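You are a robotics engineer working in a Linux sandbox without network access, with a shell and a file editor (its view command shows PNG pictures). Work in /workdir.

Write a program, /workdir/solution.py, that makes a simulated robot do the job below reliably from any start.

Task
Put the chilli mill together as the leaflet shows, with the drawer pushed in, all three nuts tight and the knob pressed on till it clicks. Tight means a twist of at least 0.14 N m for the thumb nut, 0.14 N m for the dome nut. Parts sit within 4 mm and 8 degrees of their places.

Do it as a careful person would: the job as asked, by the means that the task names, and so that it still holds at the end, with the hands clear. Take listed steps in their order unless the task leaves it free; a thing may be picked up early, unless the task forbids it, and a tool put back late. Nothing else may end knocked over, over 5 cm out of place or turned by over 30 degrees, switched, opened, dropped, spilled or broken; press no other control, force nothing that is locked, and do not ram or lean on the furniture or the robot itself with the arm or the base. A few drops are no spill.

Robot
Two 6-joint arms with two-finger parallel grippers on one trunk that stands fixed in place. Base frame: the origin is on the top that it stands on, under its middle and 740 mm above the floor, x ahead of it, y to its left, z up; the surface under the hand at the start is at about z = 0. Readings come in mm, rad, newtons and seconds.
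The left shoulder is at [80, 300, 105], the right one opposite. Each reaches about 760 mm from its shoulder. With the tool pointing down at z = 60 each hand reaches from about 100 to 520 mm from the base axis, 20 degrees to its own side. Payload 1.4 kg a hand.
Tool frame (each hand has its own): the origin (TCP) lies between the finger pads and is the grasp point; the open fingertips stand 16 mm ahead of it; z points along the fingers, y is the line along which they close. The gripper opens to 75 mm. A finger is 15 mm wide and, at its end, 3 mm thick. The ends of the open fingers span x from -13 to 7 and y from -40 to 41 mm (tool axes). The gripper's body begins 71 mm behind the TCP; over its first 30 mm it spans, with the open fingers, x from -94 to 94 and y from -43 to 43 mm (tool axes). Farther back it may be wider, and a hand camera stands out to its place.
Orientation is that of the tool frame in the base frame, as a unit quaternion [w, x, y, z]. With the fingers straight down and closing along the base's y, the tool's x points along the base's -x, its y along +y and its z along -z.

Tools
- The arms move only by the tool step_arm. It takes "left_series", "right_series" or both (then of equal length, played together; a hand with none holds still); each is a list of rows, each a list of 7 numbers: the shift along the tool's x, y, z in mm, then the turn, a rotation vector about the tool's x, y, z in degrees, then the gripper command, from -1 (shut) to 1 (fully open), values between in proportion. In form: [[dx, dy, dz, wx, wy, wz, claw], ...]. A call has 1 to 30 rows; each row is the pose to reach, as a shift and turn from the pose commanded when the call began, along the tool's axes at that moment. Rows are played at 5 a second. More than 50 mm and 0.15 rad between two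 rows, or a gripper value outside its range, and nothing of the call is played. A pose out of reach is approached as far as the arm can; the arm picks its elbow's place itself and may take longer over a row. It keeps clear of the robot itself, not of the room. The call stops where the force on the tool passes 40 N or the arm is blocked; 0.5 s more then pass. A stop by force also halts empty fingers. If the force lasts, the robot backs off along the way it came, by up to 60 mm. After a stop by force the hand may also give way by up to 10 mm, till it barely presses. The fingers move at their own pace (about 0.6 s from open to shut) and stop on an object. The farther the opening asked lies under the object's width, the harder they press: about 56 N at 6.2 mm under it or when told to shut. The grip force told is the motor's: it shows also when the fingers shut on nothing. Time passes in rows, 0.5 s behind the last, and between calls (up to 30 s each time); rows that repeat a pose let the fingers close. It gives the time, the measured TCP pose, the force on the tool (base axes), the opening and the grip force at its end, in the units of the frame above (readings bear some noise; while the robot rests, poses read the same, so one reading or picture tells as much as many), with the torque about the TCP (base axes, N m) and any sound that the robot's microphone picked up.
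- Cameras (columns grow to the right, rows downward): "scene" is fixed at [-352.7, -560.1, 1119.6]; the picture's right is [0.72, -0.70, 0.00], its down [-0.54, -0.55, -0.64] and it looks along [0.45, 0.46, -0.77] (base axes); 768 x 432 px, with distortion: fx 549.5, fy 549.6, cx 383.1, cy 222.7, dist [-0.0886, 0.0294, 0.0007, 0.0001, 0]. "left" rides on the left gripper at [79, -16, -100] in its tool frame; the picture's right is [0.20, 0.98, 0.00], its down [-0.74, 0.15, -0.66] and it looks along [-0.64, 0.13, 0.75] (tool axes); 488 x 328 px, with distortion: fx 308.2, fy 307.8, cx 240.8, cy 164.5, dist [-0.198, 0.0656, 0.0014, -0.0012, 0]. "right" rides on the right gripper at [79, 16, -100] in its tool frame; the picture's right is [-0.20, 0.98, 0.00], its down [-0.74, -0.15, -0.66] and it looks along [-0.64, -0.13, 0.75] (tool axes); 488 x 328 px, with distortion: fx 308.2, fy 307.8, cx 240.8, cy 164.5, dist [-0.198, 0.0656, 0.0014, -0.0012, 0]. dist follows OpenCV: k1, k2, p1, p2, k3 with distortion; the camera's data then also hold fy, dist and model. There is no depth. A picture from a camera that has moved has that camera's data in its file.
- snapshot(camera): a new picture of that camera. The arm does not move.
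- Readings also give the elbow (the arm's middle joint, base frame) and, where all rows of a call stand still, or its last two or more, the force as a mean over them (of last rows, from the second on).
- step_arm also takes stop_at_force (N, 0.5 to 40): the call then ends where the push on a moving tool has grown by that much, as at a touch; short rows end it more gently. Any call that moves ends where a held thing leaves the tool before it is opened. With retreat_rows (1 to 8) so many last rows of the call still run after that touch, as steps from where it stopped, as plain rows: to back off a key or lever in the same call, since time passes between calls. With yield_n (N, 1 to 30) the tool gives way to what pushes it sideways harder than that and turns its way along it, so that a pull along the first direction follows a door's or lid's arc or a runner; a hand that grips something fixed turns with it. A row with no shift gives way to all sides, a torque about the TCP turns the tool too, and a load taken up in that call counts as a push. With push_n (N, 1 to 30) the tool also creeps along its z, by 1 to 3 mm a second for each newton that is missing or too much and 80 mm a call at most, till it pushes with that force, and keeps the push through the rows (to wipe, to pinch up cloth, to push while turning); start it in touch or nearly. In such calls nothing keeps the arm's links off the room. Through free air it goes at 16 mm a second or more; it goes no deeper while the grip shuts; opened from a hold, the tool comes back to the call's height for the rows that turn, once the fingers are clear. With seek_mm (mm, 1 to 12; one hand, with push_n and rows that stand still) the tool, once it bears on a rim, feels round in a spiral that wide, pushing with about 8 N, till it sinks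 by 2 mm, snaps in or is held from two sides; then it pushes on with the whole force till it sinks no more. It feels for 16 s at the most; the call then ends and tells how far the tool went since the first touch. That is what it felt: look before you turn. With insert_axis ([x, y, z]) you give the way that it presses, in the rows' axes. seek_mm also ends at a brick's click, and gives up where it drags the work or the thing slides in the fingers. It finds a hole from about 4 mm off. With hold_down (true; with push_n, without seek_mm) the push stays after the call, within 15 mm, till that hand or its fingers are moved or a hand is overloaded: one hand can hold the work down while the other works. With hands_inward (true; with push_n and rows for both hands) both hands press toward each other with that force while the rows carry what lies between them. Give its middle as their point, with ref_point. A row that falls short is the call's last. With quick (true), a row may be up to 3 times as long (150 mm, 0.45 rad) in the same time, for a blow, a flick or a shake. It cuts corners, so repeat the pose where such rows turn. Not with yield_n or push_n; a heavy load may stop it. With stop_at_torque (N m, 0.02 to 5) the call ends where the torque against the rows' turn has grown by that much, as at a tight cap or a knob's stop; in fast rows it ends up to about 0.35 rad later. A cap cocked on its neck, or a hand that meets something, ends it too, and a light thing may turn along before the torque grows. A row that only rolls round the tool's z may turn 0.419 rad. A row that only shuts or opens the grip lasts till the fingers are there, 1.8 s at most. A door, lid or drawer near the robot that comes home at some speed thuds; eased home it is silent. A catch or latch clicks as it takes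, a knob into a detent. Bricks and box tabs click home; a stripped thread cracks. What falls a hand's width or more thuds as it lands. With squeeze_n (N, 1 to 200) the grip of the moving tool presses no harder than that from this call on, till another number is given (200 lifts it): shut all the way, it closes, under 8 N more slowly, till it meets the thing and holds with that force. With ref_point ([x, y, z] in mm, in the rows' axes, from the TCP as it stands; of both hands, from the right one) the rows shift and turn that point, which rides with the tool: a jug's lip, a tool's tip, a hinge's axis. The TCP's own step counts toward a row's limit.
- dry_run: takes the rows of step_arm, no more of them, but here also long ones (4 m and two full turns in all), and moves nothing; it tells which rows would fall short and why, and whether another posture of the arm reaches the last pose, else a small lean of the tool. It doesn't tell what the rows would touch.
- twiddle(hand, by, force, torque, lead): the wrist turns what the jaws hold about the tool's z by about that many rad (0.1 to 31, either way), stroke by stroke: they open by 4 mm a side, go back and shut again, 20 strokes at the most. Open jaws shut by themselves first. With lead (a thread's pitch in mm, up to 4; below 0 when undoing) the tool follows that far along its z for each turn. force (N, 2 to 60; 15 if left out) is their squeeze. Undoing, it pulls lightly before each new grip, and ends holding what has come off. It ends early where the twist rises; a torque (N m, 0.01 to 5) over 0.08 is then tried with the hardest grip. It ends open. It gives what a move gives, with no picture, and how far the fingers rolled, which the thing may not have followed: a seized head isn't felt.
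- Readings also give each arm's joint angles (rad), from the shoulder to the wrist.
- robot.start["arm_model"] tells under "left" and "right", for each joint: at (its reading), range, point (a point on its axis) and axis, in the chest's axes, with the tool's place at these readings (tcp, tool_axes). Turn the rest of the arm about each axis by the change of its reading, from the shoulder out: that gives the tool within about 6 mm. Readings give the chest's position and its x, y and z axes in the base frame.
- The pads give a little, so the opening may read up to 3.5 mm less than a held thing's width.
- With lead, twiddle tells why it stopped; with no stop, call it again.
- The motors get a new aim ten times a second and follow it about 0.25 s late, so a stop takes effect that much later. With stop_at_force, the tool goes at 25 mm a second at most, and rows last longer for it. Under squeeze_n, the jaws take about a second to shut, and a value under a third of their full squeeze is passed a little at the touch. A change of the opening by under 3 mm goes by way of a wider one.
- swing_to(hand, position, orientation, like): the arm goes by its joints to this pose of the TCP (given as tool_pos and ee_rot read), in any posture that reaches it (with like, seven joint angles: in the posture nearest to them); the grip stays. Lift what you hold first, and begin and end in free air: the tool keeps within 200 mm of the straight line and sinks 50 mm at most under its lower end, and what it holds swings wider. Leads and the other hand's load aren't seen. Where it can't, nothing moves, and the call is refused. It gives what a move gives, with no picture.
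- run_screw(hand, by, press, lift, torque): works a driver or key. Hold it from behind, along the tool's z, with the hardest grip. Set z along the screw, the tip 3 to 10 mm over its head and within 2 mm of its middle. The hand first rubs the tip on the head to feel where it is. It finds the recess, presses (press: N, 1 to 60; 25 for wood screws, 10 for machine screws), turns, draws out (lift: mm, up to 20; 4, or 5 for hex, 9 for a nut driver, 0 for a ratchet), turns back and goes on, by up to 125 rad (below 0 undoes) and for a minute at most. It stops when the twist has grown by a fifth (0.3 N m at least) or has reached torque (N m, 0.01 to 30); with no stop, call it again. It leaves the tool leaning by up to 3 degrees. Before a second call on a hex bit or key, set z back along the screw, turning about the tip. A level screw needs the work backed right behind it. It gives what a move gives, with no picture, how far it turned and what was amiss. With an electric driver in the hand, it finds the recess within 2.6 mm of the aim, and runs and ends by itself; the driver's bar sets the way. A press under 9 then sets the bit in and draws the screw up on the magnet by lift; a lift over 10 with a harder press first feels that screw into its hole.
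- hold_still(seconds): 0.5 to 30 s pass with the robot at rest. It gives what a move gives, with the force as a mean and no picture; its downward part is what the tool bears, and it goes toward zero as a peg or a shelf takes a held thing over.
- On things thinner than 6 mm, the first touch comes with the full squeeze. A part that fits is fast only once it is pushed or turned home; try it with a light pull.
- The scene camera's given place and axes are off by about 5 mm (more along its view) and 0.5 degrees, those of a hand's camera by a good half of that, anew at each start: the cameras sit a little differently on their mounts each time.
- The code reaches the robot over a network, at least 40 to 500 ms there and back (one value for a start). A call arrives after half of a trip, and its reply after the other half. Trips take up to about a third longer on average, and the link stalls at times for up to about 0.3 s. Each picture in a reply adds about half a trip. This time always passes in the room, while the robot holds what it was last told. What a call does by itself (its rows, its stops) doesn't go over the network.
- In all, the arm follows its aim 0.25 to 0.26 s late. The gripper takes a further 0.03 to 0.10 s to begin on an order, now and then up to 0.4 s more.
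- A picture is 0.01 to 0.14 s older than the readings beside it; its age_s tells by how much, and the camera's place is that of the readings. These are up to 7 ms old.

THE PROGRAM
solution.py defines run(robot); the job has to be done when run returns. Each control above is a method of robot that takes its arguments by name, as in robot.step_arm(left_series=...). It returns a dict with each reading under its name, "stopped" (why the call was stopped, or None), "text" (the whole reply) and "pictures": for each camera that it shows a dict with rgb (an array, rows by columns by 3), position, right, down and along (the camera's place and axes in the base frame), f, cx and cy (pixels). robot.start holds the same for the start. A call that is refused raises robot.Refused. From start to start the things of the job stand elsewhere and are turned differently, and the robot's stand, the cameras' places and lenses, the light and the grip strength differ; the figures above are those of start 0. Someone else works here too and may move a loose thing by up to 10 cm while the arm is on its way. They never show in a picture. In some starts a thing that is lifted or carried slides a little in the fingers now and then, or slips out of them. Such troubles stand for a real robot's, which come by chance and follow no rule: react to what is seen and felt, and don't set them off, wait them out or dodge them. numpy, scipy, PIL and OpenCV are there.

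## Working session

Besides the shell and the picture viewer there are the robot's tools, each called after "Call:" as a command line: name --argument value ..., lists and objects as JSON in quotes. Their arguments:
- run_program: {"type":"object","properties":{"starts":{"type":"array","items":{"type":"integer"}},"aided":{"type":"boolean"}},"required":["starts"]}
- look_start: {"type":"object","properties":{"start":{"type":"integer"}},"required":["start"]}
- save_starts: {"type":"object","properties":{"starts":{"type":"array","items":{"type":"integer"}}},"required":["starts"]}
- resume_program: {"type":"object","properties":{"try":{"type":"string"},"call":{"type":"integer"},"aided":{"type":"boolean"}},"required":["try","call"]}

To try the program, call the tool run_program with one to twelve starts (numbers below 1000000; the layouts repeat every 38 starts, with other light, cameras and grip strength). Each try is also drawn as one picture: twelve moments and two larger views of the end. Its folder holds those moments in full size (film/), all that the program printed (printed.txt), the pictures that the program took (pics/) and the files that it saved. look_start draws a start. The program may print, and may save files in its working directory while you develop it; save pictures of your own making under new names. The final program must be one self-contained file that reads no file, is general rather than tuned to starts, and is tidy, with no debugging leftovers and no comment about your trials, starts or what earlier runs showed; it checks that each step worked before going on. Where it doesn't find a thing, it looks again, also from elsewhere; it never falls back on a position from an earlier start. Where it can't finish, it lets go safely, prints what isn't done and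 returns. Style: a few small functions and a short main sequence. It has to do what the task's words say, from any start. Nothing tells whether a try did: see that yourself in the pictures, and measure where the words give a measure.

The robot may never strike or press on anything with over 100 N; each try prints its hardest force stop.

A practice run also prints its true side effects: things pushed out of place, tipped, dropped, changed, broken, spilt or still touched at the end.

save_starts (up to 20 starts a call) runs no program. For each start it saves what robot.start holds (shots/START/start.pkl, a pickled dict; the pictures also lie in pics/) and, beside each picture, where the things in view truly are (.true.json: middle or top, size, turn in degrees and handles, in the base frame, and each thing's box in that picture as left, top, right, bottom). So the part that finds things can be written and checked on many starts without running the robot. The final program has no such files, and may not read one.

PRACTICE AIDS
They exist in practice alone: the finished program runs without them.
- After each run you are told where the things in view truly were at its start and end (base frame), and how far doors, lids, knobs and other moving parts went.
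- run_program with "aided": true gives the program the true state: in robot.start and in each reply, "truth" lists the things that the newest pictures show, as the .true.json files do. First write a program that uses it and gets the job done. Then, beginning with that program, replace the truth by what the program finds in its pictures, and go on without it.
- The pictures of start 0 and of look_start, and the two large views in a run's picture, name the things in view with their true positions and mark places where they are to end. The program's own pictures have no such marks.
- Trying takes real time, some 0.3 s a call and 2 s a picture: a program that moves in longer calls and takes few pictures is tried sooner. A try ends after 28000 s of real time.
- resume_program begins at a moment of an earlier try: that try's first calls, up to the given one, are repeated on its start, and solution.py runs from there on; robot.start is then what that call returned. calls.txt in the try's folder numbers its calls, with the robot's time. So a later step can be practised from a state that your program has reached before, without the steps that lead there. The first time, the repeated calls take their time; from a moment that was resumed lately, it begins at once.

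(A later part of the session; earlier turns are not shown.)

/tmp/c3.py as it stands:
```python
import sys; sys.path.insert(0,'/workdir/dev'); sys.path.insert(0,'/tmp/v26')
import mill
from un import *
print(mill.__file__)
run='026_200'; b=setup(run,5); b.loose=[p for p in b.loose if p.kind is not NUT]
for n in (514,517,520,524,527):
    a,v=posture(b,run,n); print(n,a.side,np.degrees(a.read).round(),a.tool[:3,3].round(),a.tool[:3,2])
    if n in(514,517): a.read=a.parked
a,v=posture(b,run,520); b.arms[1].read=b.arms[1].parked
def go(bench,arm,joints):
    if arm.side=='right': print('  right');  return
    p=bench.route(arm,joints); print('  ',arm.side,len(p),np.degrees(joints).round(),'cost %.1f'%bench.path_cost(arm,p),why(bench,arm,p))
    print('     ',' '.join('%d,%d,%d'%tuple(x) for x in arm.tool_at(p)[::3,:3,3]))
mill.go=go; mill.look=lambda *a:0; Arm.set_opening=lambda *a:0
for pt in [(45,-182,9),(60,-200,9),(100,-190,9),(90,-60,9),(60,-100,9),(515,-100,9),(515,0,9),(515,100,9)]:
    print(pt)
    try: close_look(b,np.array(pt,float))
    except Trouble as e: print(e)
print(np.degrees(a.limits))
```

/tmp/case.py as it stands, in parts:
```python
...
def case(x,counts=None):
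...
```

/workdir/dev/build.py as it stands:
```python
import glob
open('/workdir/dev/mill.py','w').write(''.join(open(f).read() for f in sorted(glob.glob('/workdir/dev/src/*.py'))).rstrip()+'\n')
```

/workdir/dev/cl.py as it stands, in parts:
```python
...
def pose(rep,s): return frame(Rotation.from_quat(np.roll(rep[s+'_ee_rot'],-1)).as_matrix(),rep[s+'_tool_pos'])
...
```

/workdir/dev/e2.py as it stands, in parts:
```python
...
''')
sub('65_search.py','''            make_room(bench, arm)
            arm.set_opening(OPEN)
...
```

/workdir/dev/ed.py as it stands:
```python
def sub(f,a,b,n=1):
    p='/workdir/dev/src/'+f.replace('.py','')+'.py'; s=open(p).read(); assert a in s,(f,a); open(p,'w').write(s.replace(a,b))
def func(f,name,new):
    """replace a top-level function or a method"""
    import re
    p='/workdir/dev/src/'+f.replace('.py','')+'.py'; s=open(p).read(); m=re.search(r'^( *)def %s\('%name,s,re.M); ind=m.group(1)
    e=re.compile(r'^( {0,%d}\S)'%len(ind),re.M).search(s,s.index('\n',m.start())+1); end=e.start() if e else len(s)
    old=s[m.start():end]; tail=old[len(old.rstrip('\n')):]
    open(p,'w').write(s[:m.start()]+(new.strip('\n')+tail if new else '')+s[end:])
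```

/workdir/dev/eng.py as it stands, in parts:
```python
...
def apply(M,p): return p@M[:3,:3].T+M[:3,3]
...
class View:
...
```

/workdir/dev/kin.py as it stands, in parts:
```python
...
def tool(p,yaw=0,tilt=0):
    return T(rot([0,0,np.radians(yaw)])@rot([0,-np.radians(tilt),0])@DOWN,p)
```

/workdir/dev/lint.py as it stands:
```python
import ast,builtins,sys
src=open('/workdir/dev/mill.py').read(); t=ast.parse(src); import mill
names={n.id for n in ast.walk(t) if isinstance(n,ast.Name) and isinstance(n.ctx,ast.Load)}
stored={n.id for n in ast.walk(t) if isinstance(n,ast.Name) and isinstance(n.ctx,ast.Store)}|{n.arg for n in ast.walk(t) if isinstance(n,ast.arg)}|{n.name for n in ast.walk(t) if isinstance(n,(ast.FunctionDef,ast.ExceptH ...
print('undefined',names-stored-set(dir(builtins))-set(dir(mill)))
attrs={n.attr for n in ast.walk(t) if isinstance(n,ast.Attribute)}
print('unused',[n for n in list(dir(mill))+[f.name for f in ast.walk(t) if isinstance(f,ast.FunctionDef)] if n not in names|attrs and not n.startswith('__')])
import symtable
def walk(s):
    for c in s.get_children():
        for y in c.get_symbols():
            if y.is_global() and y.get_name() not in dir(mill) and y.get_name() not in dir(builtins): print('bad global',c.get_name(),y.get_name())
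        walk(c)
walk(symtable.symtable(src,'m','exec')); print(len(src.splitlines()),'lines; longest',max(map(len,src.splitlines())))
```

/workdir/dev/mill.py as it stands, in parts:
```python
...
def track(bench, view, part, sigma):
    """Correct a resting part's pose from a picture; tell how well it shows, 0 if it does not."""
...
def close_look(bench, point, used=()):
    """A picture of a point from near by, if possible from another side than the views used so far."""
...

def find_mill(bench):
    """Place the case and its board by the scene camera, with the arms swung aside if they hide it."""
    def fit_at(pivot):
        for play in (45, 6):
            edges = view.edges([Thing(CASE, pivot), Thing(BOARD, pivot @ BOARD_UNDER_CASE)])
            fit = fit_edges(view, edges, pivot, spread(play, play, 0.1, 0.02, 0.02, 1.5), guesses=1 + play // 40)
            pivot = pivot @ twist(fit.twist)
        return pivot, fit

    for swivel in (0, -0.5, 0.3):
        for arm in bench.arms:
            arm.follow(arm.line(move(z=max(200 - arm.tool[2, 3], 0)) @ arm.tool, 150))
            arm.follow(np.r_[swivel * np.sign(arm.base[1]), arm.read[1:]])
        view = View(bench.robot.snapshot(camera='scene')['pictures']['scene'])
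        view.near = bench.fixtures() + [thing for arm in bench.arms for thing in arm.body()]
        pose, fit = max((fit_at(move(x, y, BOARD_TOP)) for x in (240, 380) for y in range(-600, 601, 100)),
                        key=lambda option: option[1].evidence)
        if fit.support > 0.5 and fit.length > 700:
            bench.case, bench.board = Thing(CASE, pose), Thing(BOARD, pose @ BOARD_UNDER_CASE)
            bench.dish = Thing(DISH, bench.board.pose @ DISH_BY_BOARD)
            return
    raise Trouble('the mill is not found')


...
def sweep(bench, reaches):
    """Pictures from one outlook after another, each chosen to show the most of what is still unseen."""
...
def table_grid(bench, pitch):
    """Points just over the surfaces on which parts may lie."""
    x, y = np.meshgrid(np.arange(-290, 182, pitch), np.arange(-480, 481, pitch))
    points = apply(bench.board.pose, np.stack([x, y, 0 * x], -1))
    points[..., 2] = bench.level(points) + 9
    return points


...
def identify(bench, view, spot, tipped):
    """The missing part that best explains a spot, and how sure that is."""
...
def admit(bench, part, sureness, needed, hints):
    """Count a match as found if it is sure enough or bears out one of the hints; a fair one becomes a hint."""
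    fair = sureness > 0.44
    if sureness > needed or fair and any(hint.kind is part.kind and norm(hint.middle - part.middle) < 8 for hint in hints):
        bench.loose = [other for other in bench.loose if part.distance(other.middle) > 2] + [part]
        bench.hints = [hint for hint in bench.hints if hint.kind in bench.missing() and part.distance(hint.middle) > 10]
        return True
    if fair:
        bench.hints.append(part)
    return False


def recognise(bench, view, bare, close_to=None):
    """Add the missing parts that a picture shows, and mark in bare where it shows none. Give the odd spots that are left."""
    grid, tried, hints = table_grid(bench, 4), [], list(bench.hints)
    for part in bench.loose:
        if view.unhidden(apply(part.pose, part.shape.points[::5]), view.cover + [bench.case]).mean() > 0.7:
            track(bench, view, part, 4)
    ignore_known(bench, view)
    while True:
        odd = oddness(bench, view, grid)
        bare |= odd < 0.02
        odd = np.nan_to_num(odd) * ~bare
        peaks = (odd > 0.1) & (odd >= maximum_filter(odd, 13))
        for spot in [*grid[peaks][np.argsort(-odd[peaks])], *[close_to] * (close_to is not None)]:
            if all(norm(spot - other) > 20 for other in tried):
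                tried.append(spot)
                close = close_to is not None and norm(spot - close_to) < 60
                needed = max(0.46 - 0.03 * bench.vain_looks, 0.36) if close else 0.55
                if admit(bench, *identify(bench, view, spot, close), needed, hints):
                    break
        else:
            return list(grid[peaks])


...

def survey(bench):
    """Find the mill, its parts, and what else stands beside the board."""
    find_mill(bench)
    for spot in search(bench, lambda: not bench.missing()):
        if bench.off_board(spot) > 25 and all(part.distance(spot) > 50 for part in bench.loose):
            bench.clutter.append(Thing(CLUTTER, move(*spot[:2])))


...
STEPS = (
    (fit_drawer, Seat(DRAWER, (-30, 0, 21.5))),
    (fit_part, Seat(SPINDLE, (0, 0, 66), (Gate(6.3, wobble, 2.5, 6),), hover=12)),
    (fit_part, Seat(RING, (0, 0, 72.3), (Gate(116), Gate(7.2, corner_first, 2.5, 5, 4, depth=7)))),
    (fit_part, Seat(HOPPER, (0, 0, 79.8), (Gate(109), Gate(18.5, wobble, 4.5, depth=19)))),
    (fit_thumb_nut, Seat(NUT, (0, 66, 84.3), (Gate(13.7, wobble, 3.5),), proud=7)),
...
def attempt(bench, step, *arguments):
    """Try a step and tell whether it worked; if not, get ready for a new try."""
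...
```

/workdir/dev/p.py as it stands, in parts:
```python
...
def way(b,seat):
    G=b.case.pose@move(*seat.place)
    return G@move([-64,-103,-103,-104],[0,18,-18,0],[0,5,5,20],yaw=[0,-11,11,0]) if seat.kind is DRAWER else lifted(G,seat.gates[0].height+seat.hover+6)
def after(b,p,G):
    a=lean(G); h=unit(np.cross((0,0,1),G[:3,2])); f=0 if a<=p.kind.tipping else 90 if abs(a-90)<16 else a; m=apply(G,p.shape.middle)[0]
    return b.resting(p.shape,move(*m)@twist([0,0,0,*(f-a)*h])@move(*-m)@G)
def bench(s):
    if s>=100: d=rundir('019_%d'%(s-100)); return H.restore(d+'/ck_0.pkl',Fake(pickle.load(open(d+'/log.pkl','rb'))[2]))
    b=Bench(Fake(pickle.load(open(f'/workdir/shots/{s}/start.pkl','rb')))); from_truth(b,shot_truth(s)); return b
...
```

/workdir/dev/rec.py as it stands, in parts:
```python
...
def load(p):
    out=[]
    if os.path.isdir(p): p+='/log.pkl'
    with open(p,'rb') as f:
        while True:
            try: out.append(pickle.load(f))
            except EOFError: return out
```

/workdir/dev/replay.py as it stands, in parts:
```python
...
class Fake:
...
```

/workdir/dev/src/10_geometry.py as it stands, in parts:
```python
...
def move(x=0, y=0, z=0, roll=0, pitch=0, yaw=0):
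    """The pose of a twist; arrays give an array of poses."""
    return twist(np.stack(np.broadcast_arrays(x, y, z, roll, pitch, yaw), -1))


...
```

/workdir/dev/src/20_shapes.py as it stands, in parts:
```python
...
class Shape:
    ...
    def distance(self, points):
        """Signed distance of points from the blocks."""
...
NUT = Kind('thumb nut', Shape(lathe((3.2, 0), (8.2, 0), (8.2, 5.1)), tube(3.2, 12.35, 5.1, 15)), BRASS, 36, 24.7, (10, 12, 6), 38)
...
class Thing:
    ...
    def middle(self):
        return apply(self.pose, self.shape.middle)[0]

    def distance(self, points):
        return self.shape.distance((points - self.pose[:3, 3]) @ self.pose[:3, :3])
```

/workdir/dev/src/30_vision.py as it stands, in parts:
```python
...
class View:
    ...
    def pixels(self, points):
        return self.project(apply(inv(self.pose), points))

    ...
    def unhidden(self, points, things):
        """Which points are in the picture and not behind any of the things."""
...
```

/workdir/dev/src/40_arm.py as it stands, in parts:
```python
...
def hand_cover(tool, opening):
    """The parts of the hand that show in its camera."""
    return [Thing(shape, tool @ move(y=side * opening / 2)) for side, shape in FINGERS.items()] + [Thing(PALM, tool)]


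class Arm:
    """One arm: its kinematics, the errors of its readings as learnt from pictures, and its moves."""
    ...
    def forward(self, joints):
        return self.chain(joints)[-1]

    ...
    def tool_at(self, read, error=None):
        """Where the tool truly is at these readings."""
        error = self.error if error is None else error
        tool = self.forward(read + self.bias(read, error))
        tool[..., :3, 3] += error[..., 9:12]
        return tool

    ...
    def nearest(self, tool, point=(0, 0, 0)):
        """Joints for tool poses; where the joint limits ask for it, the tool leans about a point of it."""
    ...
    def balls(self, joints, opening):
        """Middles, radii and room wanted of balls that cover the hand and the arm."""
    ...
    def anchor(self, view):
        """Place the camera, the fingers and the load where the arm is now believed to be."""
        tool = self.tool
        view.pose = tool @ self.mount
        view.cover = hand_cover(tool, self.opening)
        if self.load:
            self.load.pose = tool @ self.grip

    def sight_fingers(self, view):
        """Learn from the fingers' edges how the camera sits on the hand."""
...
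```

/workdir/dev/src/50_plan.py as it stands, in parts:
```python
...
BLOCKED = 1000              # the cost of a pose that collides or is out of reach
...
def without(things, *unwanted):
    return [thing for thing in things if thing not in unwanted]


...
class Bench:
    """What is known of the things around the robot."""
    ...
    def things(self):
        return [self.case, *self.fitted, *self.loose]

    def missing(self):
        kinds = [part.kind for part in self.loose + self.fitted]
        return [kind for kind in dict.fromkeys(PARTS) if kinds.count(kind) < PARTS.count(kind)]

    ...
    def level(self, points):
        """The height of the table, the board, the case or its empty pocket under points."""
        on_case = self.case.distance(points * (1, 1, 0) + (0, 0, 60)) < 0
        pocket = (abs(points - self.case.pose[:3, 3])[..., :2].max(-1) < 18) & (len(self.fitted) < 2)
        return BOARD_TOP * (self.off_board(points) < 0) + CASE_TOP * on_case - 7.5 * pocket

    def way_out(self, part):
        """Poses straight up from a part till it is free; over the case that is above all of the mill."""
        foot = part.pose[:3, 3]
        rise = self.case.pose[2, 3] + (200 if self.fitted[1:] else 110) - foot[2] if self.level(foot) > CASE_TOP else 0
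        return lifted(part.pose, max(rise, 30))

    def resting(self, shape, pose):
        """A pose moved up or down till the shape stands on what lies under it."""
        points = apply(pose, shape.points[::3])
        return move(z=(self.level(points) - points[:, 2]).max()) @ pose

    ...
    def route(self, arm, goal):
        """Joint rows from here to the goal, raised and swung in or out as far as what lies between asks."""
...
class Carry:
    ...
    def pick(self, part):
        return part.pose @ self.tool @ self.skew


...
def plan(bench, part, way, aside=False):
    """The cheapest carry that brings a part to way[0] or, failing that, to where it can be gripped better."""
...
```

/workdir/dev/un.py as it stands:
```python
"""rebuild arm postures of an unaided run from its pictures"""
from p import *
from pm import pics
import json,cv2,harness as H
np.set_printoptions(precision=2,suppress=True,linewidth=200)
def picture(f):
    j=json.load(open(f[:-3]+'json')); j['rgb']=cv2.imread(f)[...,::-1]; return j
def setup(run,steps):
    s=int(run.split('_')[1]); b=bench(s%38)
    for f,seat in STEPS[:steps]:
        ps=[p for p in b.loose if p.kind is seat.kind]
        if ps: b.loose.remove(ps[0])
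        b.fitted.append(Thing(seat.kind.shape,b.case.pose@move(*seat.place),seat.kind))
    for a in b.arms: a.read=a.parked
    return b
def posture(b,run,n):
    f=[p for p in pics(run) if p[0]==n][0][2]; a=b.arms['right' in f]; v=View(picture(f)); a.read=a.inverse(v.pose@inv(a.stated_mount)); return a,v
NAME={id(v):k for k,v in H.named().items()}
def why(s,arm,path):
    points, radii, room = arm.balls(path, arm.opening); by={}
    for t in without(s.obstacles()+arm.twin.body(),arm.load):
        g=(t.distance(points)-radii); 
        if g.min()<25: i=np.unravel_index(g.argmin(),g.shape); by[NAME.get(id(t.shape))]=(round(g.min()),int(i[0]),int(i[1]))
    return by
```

```bash
cd /workdir/dev; cat > /tmp/e27b.py <<'EOF'
import sys; sys.path.insert(0,'/workdir/dev')
from ed import *
sub('65_search',"""    for part in bench.loose:
        if view.unhidden(apply(part.pose, part.shape.points[::5]), view.cover + [bench.case]).mean() > 0.7:
            track(bench, view, part, 4)
    ignore_known""","""    review(bench, view)
    ignore_known""")
sub('65_search','''def recognise(''','''def review(bench, view):
    """Follow the loose parts that a picture should show; one that it does not show is only a hint from now on."""
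    for part in list(bench.loose):
        screens = without(bench.things(), part) + view.cover + view.near
        if view.unhidden(apply(part.pose, part.shape.points[::5]), screens).mean() > 0.7 and not track(bench, view, part, 4):
            bench.loose.remove(part)
            bench.hints.append(part)


def recognise(''')
func('65_search','search','''
def doubtful(bench, doubts, bare):
    """The odd spots, each given with its picture, that may be missing parts; the likeliest first."""
    grid = table_grid(bench, 4)
    rated = [(identify(bench, view, spot, True)[1], spot) for view, spot in doubts
             if not bare.ravel()[norm(grid - spot, axis=2).argmin()] and all(part.distance(spot) > 12 for part in bench.things())]
    return [spot for sureness, spot in sorted(rated, key=lambda rating: -rating[0]) if sureness > 0.15 - 0.2 * bench.vain_looks]


def search(bench, done):
    """Look for the missing parts till done: where they were lost, all over the table, then closely at what is doubtful."""
    def examine(point, looks):
        used = []
        with suppress(Trouble):
            while len(used) < looks and not done():
                used.append(close_look(bench, point, used))
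                recognise(bench, used[-1], bare, point)

    for reaches in ((210, 290, 380), (250, 330, 420)):
        bare, doubts, seen = np.zeros(table_grid(bench, 4).shape[:2], bool), [], []
        for part in bench.lost:
            examine(part.middle * (1, 1, 0) + (0, 0, bench.level(part.middle) + 9), 1)
        for view in sweep(bench, reaches) if not done() else ():
            doubts += [(view, spot) for spot in recognise(bench, view, bare)]
            if done():
                break
        for spot in doubtful(bench, doubts, bare) if not done() else ():
            fresh = all(norm(spot - other) > 45 for other in seen) and all(part.distance(spot) > 12 for part in bench.loose)
            if fresh and len(seen) < 8:
                seen.append(spot)
                examine(spot, 2 if len(seen) < 4 else 1)
        bench.lost = [part for part in bench.lost if part.kind in bench.missing()]
        if done():
            break
        bench.vain_looks += 1
    bench.hints = []
''')
func('65_search','survey','''
def survey(bench):
    find_mill(bench)
    search(bench, lambda: not bench.missing())
''')
EOF
python /tmp/e27b.py; python build.py; python lint.py; cat > /tmp/rt.py <<'EOF'
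import sys; sys.path.insert(0,sys.argv[1]); import mill; sys.path.insert(0,'/workdir/dev')
from p import *
def trip(b,a,goal,tag):
    global rows,t0
    try: p=b.route(a,goal)
    except Trouble: out.append(tag+' XXX'); a.read=goal; return
    q=np.linspace(np.r_[[a.read],p[:-1]],p,5,axis=1)[:,1:].reshape(-1,6); rows+=len(p); a.read=goal
    if len(q)>18:
        q=q[8:-8]; pts,r,_=a.balls(q,a.opening)
        if a.load: c,z=a.load.shape.filling; pts=np.concatenate([pts,apply(a.tool_at(q)@a.grip,c)],1); r=np.r_[r,z]
        g=min((t.distance(pts)-r).min() for t in without(b.things(),a.load)); G.append(g)
        if g<18: out.append('%s %d'%(tag,g))
        if a.load: Z.append((a.tool_at(q)@a.grip)[:,2,3].mean())
for s in map(int,sys.argv[2:]):
    b=bench(s); out=[]; rows=0; G=[]; Z=[]; t=time.time()
    for a in b.arms: a.read=a.parked
    for f,seat in STEPS:
        kind=seat.kind; ps=[p for p in b.loose if p.kind is kind]; P=b.case.pose@move(*seat.place)
        if not ps: b.fitted.append(Thing(kind.shape,P,kind)); continue
        p=ps[0]
        for k in range(3):
            w=way(b,seat); c=plan(b,p,w); a=c.arm
            if c.cost>=BLOCKED: break
            if abs(a.twin.read-a.twin.parked).max()>.1: trip(b,a.twin,a.twin.parked,'park')
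            a.opening=min(kind.width+20,75); trip(b,a,a.nearest(move(z=12)@c.pick(p)@move(z=-38)),'>'+kind.name)
            a.load,a.grip,a.opening=p,inv(c.tool),kind.width; a.read=a.nearest(move(z=30)@c.pick(p))
            top=move(z=14)@w[-1]@inv(w[0])@c.goal if c.final else move(z=25)@c.goal
            trip(b,a,a.nearest(top@c.tool),kind.name+'>'); a.load=None; a.opening=min(kind.width+15,75); a.read=a.nearest(move(z=8)@c.goal@c.tool@move(z=-45))
            if c.final: break
            p.pose=after(b,p,c.goal)
        b.loose.remove(p); p.pose=P; b.fitted.append(p)
    print(s,'%.0fs'%(time.time()-t),'rows',rows,'gap pct',np.percentile(G,(0,25,50)).round(),'z %.0f'%np.mean(Z),' | '.join(out),flush=True)
EOF
export OPENBLAS_NUM_THREADS=1; python /tmp/rt.py /tmp/v26 4 10 17 28 > /tmp/o1.txt 2>&1 & python /tmp/rt.py /workdir/dev 4 10 17 28; wait; cat /tmp/o1.txt
```

```text
undefined set()
unused ['run', 'run']
2180 lines; longest 134
4 22s rows 438 gap pct [28. 36. 46.] z 159 
10 16s rows 415 gap pct [24. 37. 47.] z 155 
17 19s rows 425 gap pct [29. 38. 51.] z 159 
28 13s rows 459 gap pct [31. 41. 46.] z 167 
4 21s rows 421 gap pct [17. 22. 34.] z 141 drawer> 17 | thumb nut> 17
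10 14s rows 391 gap pct [19. 24. 38.] z 137 
17 19s rows 396 gap pct [15. 26. 38.] z 134 drawer> 14 | >thumb nut 15 | thumb nut> 15
28 14s rows 435 gap pct [12. 21. 32.] z 148 drawer> 11 | >lid 16
```

```bash
cd /workdir/dev; cat > /tmp/c2.py <<'EOF'
import sys; sys.path.insert(0,'/workdir/dev')
from p import *
import cv2
ims=[]
for s,side in ((194,0),(194,1),(199,0)):
    st=pickle.load(open(f'/workdir/shots/{s}/start.pkl','rb')); b=Bench(Fake(st)); a=b.arms[side]; v=View(st['pictures'][a.side]); a.anchor(v); print(a.sight_fingers(v).support); v.pose=a.mount
    im=np.uint8(255*(v.rgb[...,::-1]/255)**.6).copy(); im=cv2.resize(im,None,fx=2,fy=2)
    x,y=np.meshgrid(np.linspace(-1.1,1.1,220),np.linspace(-.8,.8,160)); P=apply(v.pose,300*np.c_[x.ravel(),y.ravel(),np.ones(x.size)])
    for u in (v.pixels(P[~v.unhidden(P,hand_cover(np.eye(4),75))])*2).astype(int): cv2.circle(im,tuple(map(int,u)),1,(0,255,0),-1)
    ims.append(im[::-1,::-1][:400])
cv2.imwrite('/tmp/a.png',np.vstack(ims))
EOF
python /tmp/c2.py
```

```text
0.7335928102974069
0.7255543387905434
0.6781526480887959
```

View /tmp/a.png

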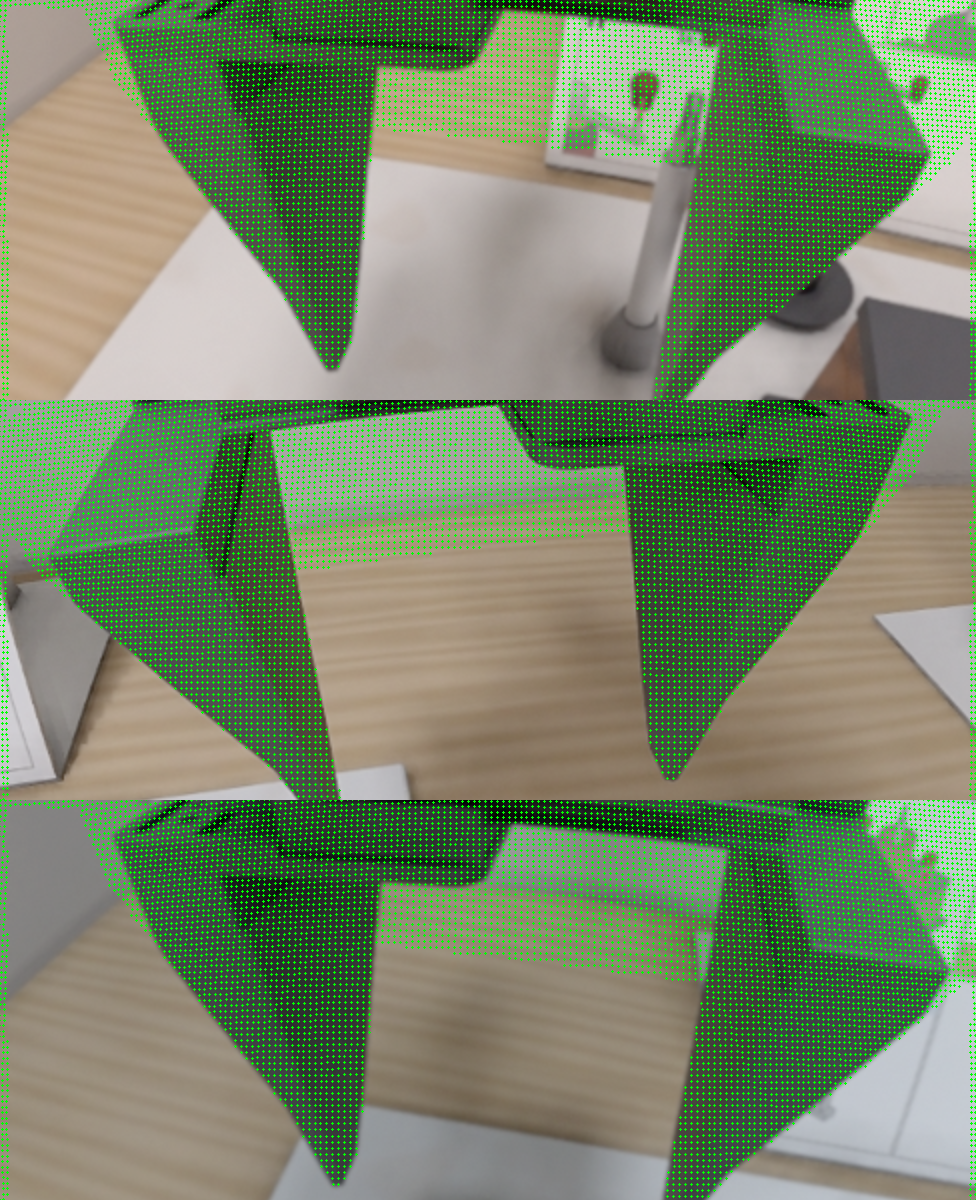

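```bash
cd /workdir/dev; cat > /tmp/e27c.py <<'EOF'
import sys; sys.path.insert(0,'/workdir/dev')
from ed import *
func('65_search','doubtful','''
def doubtful(bench, doubts, bare):
    """Where odd spots, each given with its picture, suggest that missing parts lie; the likeliest first."""
    grid = table_grid(bench, 4)
    rated = [(spot, *identify(bench, view, spot, True)) for view, spot in doubts
             if not bare.ravel()[norm(grid - spot, axis=2).argmin()] and all(part.distance(spot) > 12 for part in bench.things())]
    return [bench.spot_under(part) if sureness > FAIR else spot
            for spot, part, sureness in sorted(rated, key=lambda rating: -rating[2]) if sureness > 0.15 or bench.vain_looks]
''')
sub('65_search',"examine(part.middle * (1, 1, 0) + (0, 0, bench.level(part.middle) + 9), 1)","examine(bench.spot_under(part), 1)")
sub('65_search',"fair = sureness > 0.44","fair = sureness > FAIR")
sub('65_search',"def find_mill(","FAIR = 0.44                 # the sureness from which a match is worth a second look\n\n\ndef find_mill(")
sub('50_plan',"    def way_out(","""    def spot_under(self, part):
        return np.r_[part.middle[:2], self.level(part.middle) + 9]

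    def way_out(""")
EOF
python /tmp/e27c.py; python build.py; python lint.py; cat /tmp/smoke2.py; ls -la /workdir/runs/025_start1{60,83}/log.pkl /workdir/runs/024_start1{22,31}/log.pkl; ls /workdir/runs/*/log.pkl | wc -l
```

```text
undefined set()
unused ['run', 'run']
2187 lines; longest 134
import sys; sys.path.insert(0,'/workdir/dev')
from again import *
H.log=lambda *a:0
d=rundir('025_169'); L=log_of(d)
for n in (740,880,890):
    decode(L,n); b,a,v=view_at(d,L,n); b.sounds=[None,'thud']; print(n,b.has_snapped(),untwist(sight_crank(b,v)),heading(crank_pin(b)[0].pose))
print(untwist(corner_first(STEPS[2][1].gates[1],4,1,np.zeros(2)))[::6].round(1))
94ls: cannot access '/workdir/runs/025_start160/log.pkl': No such file or directory
ls: cannot access '/workdir/runs/025_start183/log.pkl': No such file or directory
ls: cannot access '/workdir/runs/024_start122/log.pkl': No such file or directory
ls: cannot access '/workdir/runs/024_start131/log.pkl': No such file or directory
```

```bash
cd /workdir/dev; ls -laS /workdir/runs/0{19,2?}*/log.pkl | awk '{print $5,$9}' | head -8; cat > /tmp/smoke3.py <<'EOF'
import sys; sys.path.insert(0,'/workdir/dev')
from pr import *
L=H.load(sys.argv[1]); os.makedirs('/tmp/sm/ov',exist_ok=True); os.chdir('/tmp/sm')
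class G(Ghost):
    def __init__(s): s.start=L[0][2]; s.n=0; s.sim=0; s.ev=[]; s.last={}; s.C={}; s.pics=[]; s.out=open('out.txt','w',buffering=1); s.w={'left':75,'right':75}; s.P=[(e[1]['camera'],e[2]['pictures'][e[1]['camera']]) for e in L[:int(sys.argv[2])] if e[0]=='snapshot']
    def snapshot(s,camera):
        s.n+=1; H.OV.clear()
        if s.n>int(sys.argv[3]): raise Stop
        a=s.b.arms[camera=='right']; c=a.forward(a.read)@a.stated_mount
        return {'pictures':{camera:min((p for k,p in s.P if k==camera),key=lambda p: norm(p['position']-c[:3,3])+200*norm(p['along']-c[:3,2]))}}
R=H.R=G()
try:
    b=Bench(R); attempt(b,mill.survey)
except Stop: pass
EOF

```

```text
40523583 /workdir/runs/023_start8/log.pkl
39545154 /workdir/runs/023_start2/log.pkl
39001981 /workdir/runs/022_start107/log.pkl
38291964 /workdir/runs/020_start66/log.pkl
36794333 /workdir/runs/022_start47/log.pkl
36430899 /workdir/runs/023_start11/log.pkl
36204860 /workdir/runs/023_start1/log.pkl
36042846 /workdir/runs/019_start37/log.pkl
```

```bash
cd /workdir/dev; export OPENBLAS_NUM_THREADS=1; (time timeout 400 python /tmp/smoke3.py /workdir/runs/023_start1 45 22) 2>&1 | tail -12 & sed -e "s#sys.path.insert(0,'/tmp/v26')##" /tmp/c3.py | python - 2>&1 | tail -3; cat > /tmp/c4.py <<'EOF'
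import sys; sys.path.insert(0,sys.argv[1]); import mill; sys.path.insert(0,'/workdir/dev')
from un import *
b=setup('026_200',5); b.loose=[p for p in b.loose if p.kind is not NUT]; a=b.arms[0]; a.read=np.radians([60,-102,116,92,1,-4])
def go(bench,arm,joints):
    if arm.side=='right': return
    p=bench.route(arm,joints); q=np.linspace(p[:-1],p[1:],6,axis=1).reshape(-1,6); pts,r,_=arm.balls(q,75); print(' %d rows, spindle gap %.0f;'%(len(p),(b.fitted[1].distance(pts)-r).min()),end='')
mill.go=go; mill.look=lambda *a:0; Arm.set_opening=lambda *a:0
for pt in [(45,-182,9),(60,-200,9),(100,-190,9),(70,-180,9),(50,-170,9),(80,-195,9)]:
    try: close_look(b,np.array(pt,float))
    except Trouble as e: print(e)
print(); a.read=a.parked
for pos in ((504,0),(511,-99),(518,-105),(505,250)):
  for tilt in (0,72):
    p=Thing(NUT.shape,b.resting(NUT.shape,move(*pos,yaw=200)@move(pitch=tilt)@move(z=-7.5)),NUT); b.loose.append(p); c=plan(b,p,way(b,STEPS[5][1])); b.loose.remove(p); print(pos,tilt,c.arm.side,'%.0f'%c.cost,end=' | ')
print()
EOF
python /tmp/c4.py /tmp/v26; python /tmp/c4.py /workdir/dev; wait; grep -v '   fit\|sight\|route' /tmp/sm/out.txt | cut -c1-170 | tail -50
```

```text
    assert len(fs)==len(sn),(len(fs),len(sn))
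           ^^^^^^^^^^^^^^^^
AssertionError: (0, 213)
 42 rows, spindle gap 167; 38 rows, spindle gap 38; 35 rows, spindle gap 27; 36 rows, spindle gap 17; 37 rows, spindle gap 58; 36 rows, spindle gap 18;
(504, 0) 0 right 0 | (504, 0) 72 right 1 | (511, -99) 0 right 0 | (511, -99) 72 right 1 | (518, -105) 0 right 11 | (518, -105) 72 right 11 | (505, 250) 0 left 1 | (505, 250) 72 left 8 | 
 37 rows, spindle gap 66; 38 rows, spindle gap 38; 38 rows, spindle gap 59; 42 rows, spindle gap 114; 37 rows, spindle gap 58; 42 rows, spindle gap 114;
(504, 0) 0 right 0 | (504, 0) 72 right 1 | (511, -99) 0 right 0 | (511, -99) 72 right 1 | (518, -105) 0 right 2 | (518, -105) 72 right 10 | (505, 250) 0 left 1 | (505, 250) 72 left 8 | 

real	0m56.186s
user	0m55.549s
sys	0m0.240s
[0 0s] STEP survey
[1 0s] MILL [274.39  10.35  10.05  -0.01  -0.01  -0.27]
[2 0s]    identify [ 350. -294.   19.] False -> crank [ 367. -322.   22.] lean 1 0.49
[2 0s]    identify [ 419. -130.   19.] False -> dome nut [ 420. -127.   19.] lean 1 0.80
[2 0s]    identify [400. -66.  19.] False -> knob [404. -76.  27.] lean 0 0.68
[2 0s]    identify [165. 143.  19.] False -> burr ring [150. 149.  19.] lean 3 0.56
[2 0s]    identify [408.  54.  19.] False -> thumb nut [400.  60.  17.] lean 1 0.64
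[2 0s]    identify [305. 210.  19.] False -> lid [311. 239.  22.] lean 3 0.47
[2 0s] recognise 6 left; missing ['drawer', 'spindle', 'hopper', 'thumb nut', 'lid', 'spacer ring', 'crank']
[3 0s]    identify [425. 226.  19.] False -> spindle [355. 154.  71.] lean 1 0.65
[3 0s]    identify [ 103. -117.    9.] False -> hopper [ 109. -106.   37.] lean 11 0.63
[3 0s] recognise 3 left; missing ['drawer', 'thumb nut', 'lid', 'spacer ring', 'crank']
[4 0s]    identify [ 318. -386.    9.] False -> crank [ 370. -327.   25.] lean 0 0.51
[4 0s] recognise 3 left; missing ['drawer', 'thumb nut', 'lid', 'spacer ring']
[5 0s]    identify [190. 443.   9.] False -> drawer [227. 376.  31.] lean 4 0.55
[5 0s]    identify [329. 258.  19.] False -> lid [314. 239.  22.] lean 1 0.67
[5 0s] recognise 4 left; missing ['drawer', 'thumb nut', 'spacer ring']
[6 0s]    identify [76. 51.  9.] False -> spacer ring [79. 48.  4.] lean 9 0.87
[6 0s] recognise 0 left; missing ['drawer', 'thumb nut']
[7 0s]    identify [290. 434.   9.] False -> drawer [226. 373.  31.] lean 0 0.64
[7 0s] recognise 2 left; missing ['thumb nut']
[8 0s] recognise 3 left; missing ['thumb nut']
[9 0s] recognise 1 left; missing ['thumb nut']
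[10 0s] recognise 2 left; missing ['thumb nut']
[11 0s] recognise 1 left; missing ['thumb nut']
[12 0s] recognise 1 left; missing ['thumb nut']
[13 0s] recognise 2 left; missing ['thumb nut']
[13 0s]    identify [ 306. -382.    9.] True -> thumb nut [ 310. -379.   11.] lean 56 0.47
[13 0s] close_look [ 310. -379.    9.]
[14 0s]    identify [ 302. -390.    9.] True -> thumb nut [ 310. -381.   10.] lean 54 0.42
[14 0s] recognise 2 left; missing ['thumb nut']
[14 0s] close_look [ 310. -379.    9.]
[15 0s]    identify [ 314. -382.    9.] True -> thumb nut [ 311. -379.   11.] lean 57 0.43
[15 0s] recognise 1 left; missing ['thumb nut']
[16 0s] recognise 2 left; missing ['thumb nut']
[17 0s] recognise 2 left; missing ['thumb nut']
[18 0s] recognise 3 left; missing ['thumb nut']
[19 0s] recognise 2 left; missing ['thumb nut']
[20 0s] recognise 1 left; missing ['thumb nut']
[21 0s] recognise 2 left; missing ['thumb nut']
[22 0s] recognise 2 left; missing ['thumb nut']
```

```bash
cd /workdir/dev; cp -r src src_029; mkdir -p /tmp/v29; cp mill.py /tmp/v29/; cp mill.py ../solution.py
```

```text
(no output)
```

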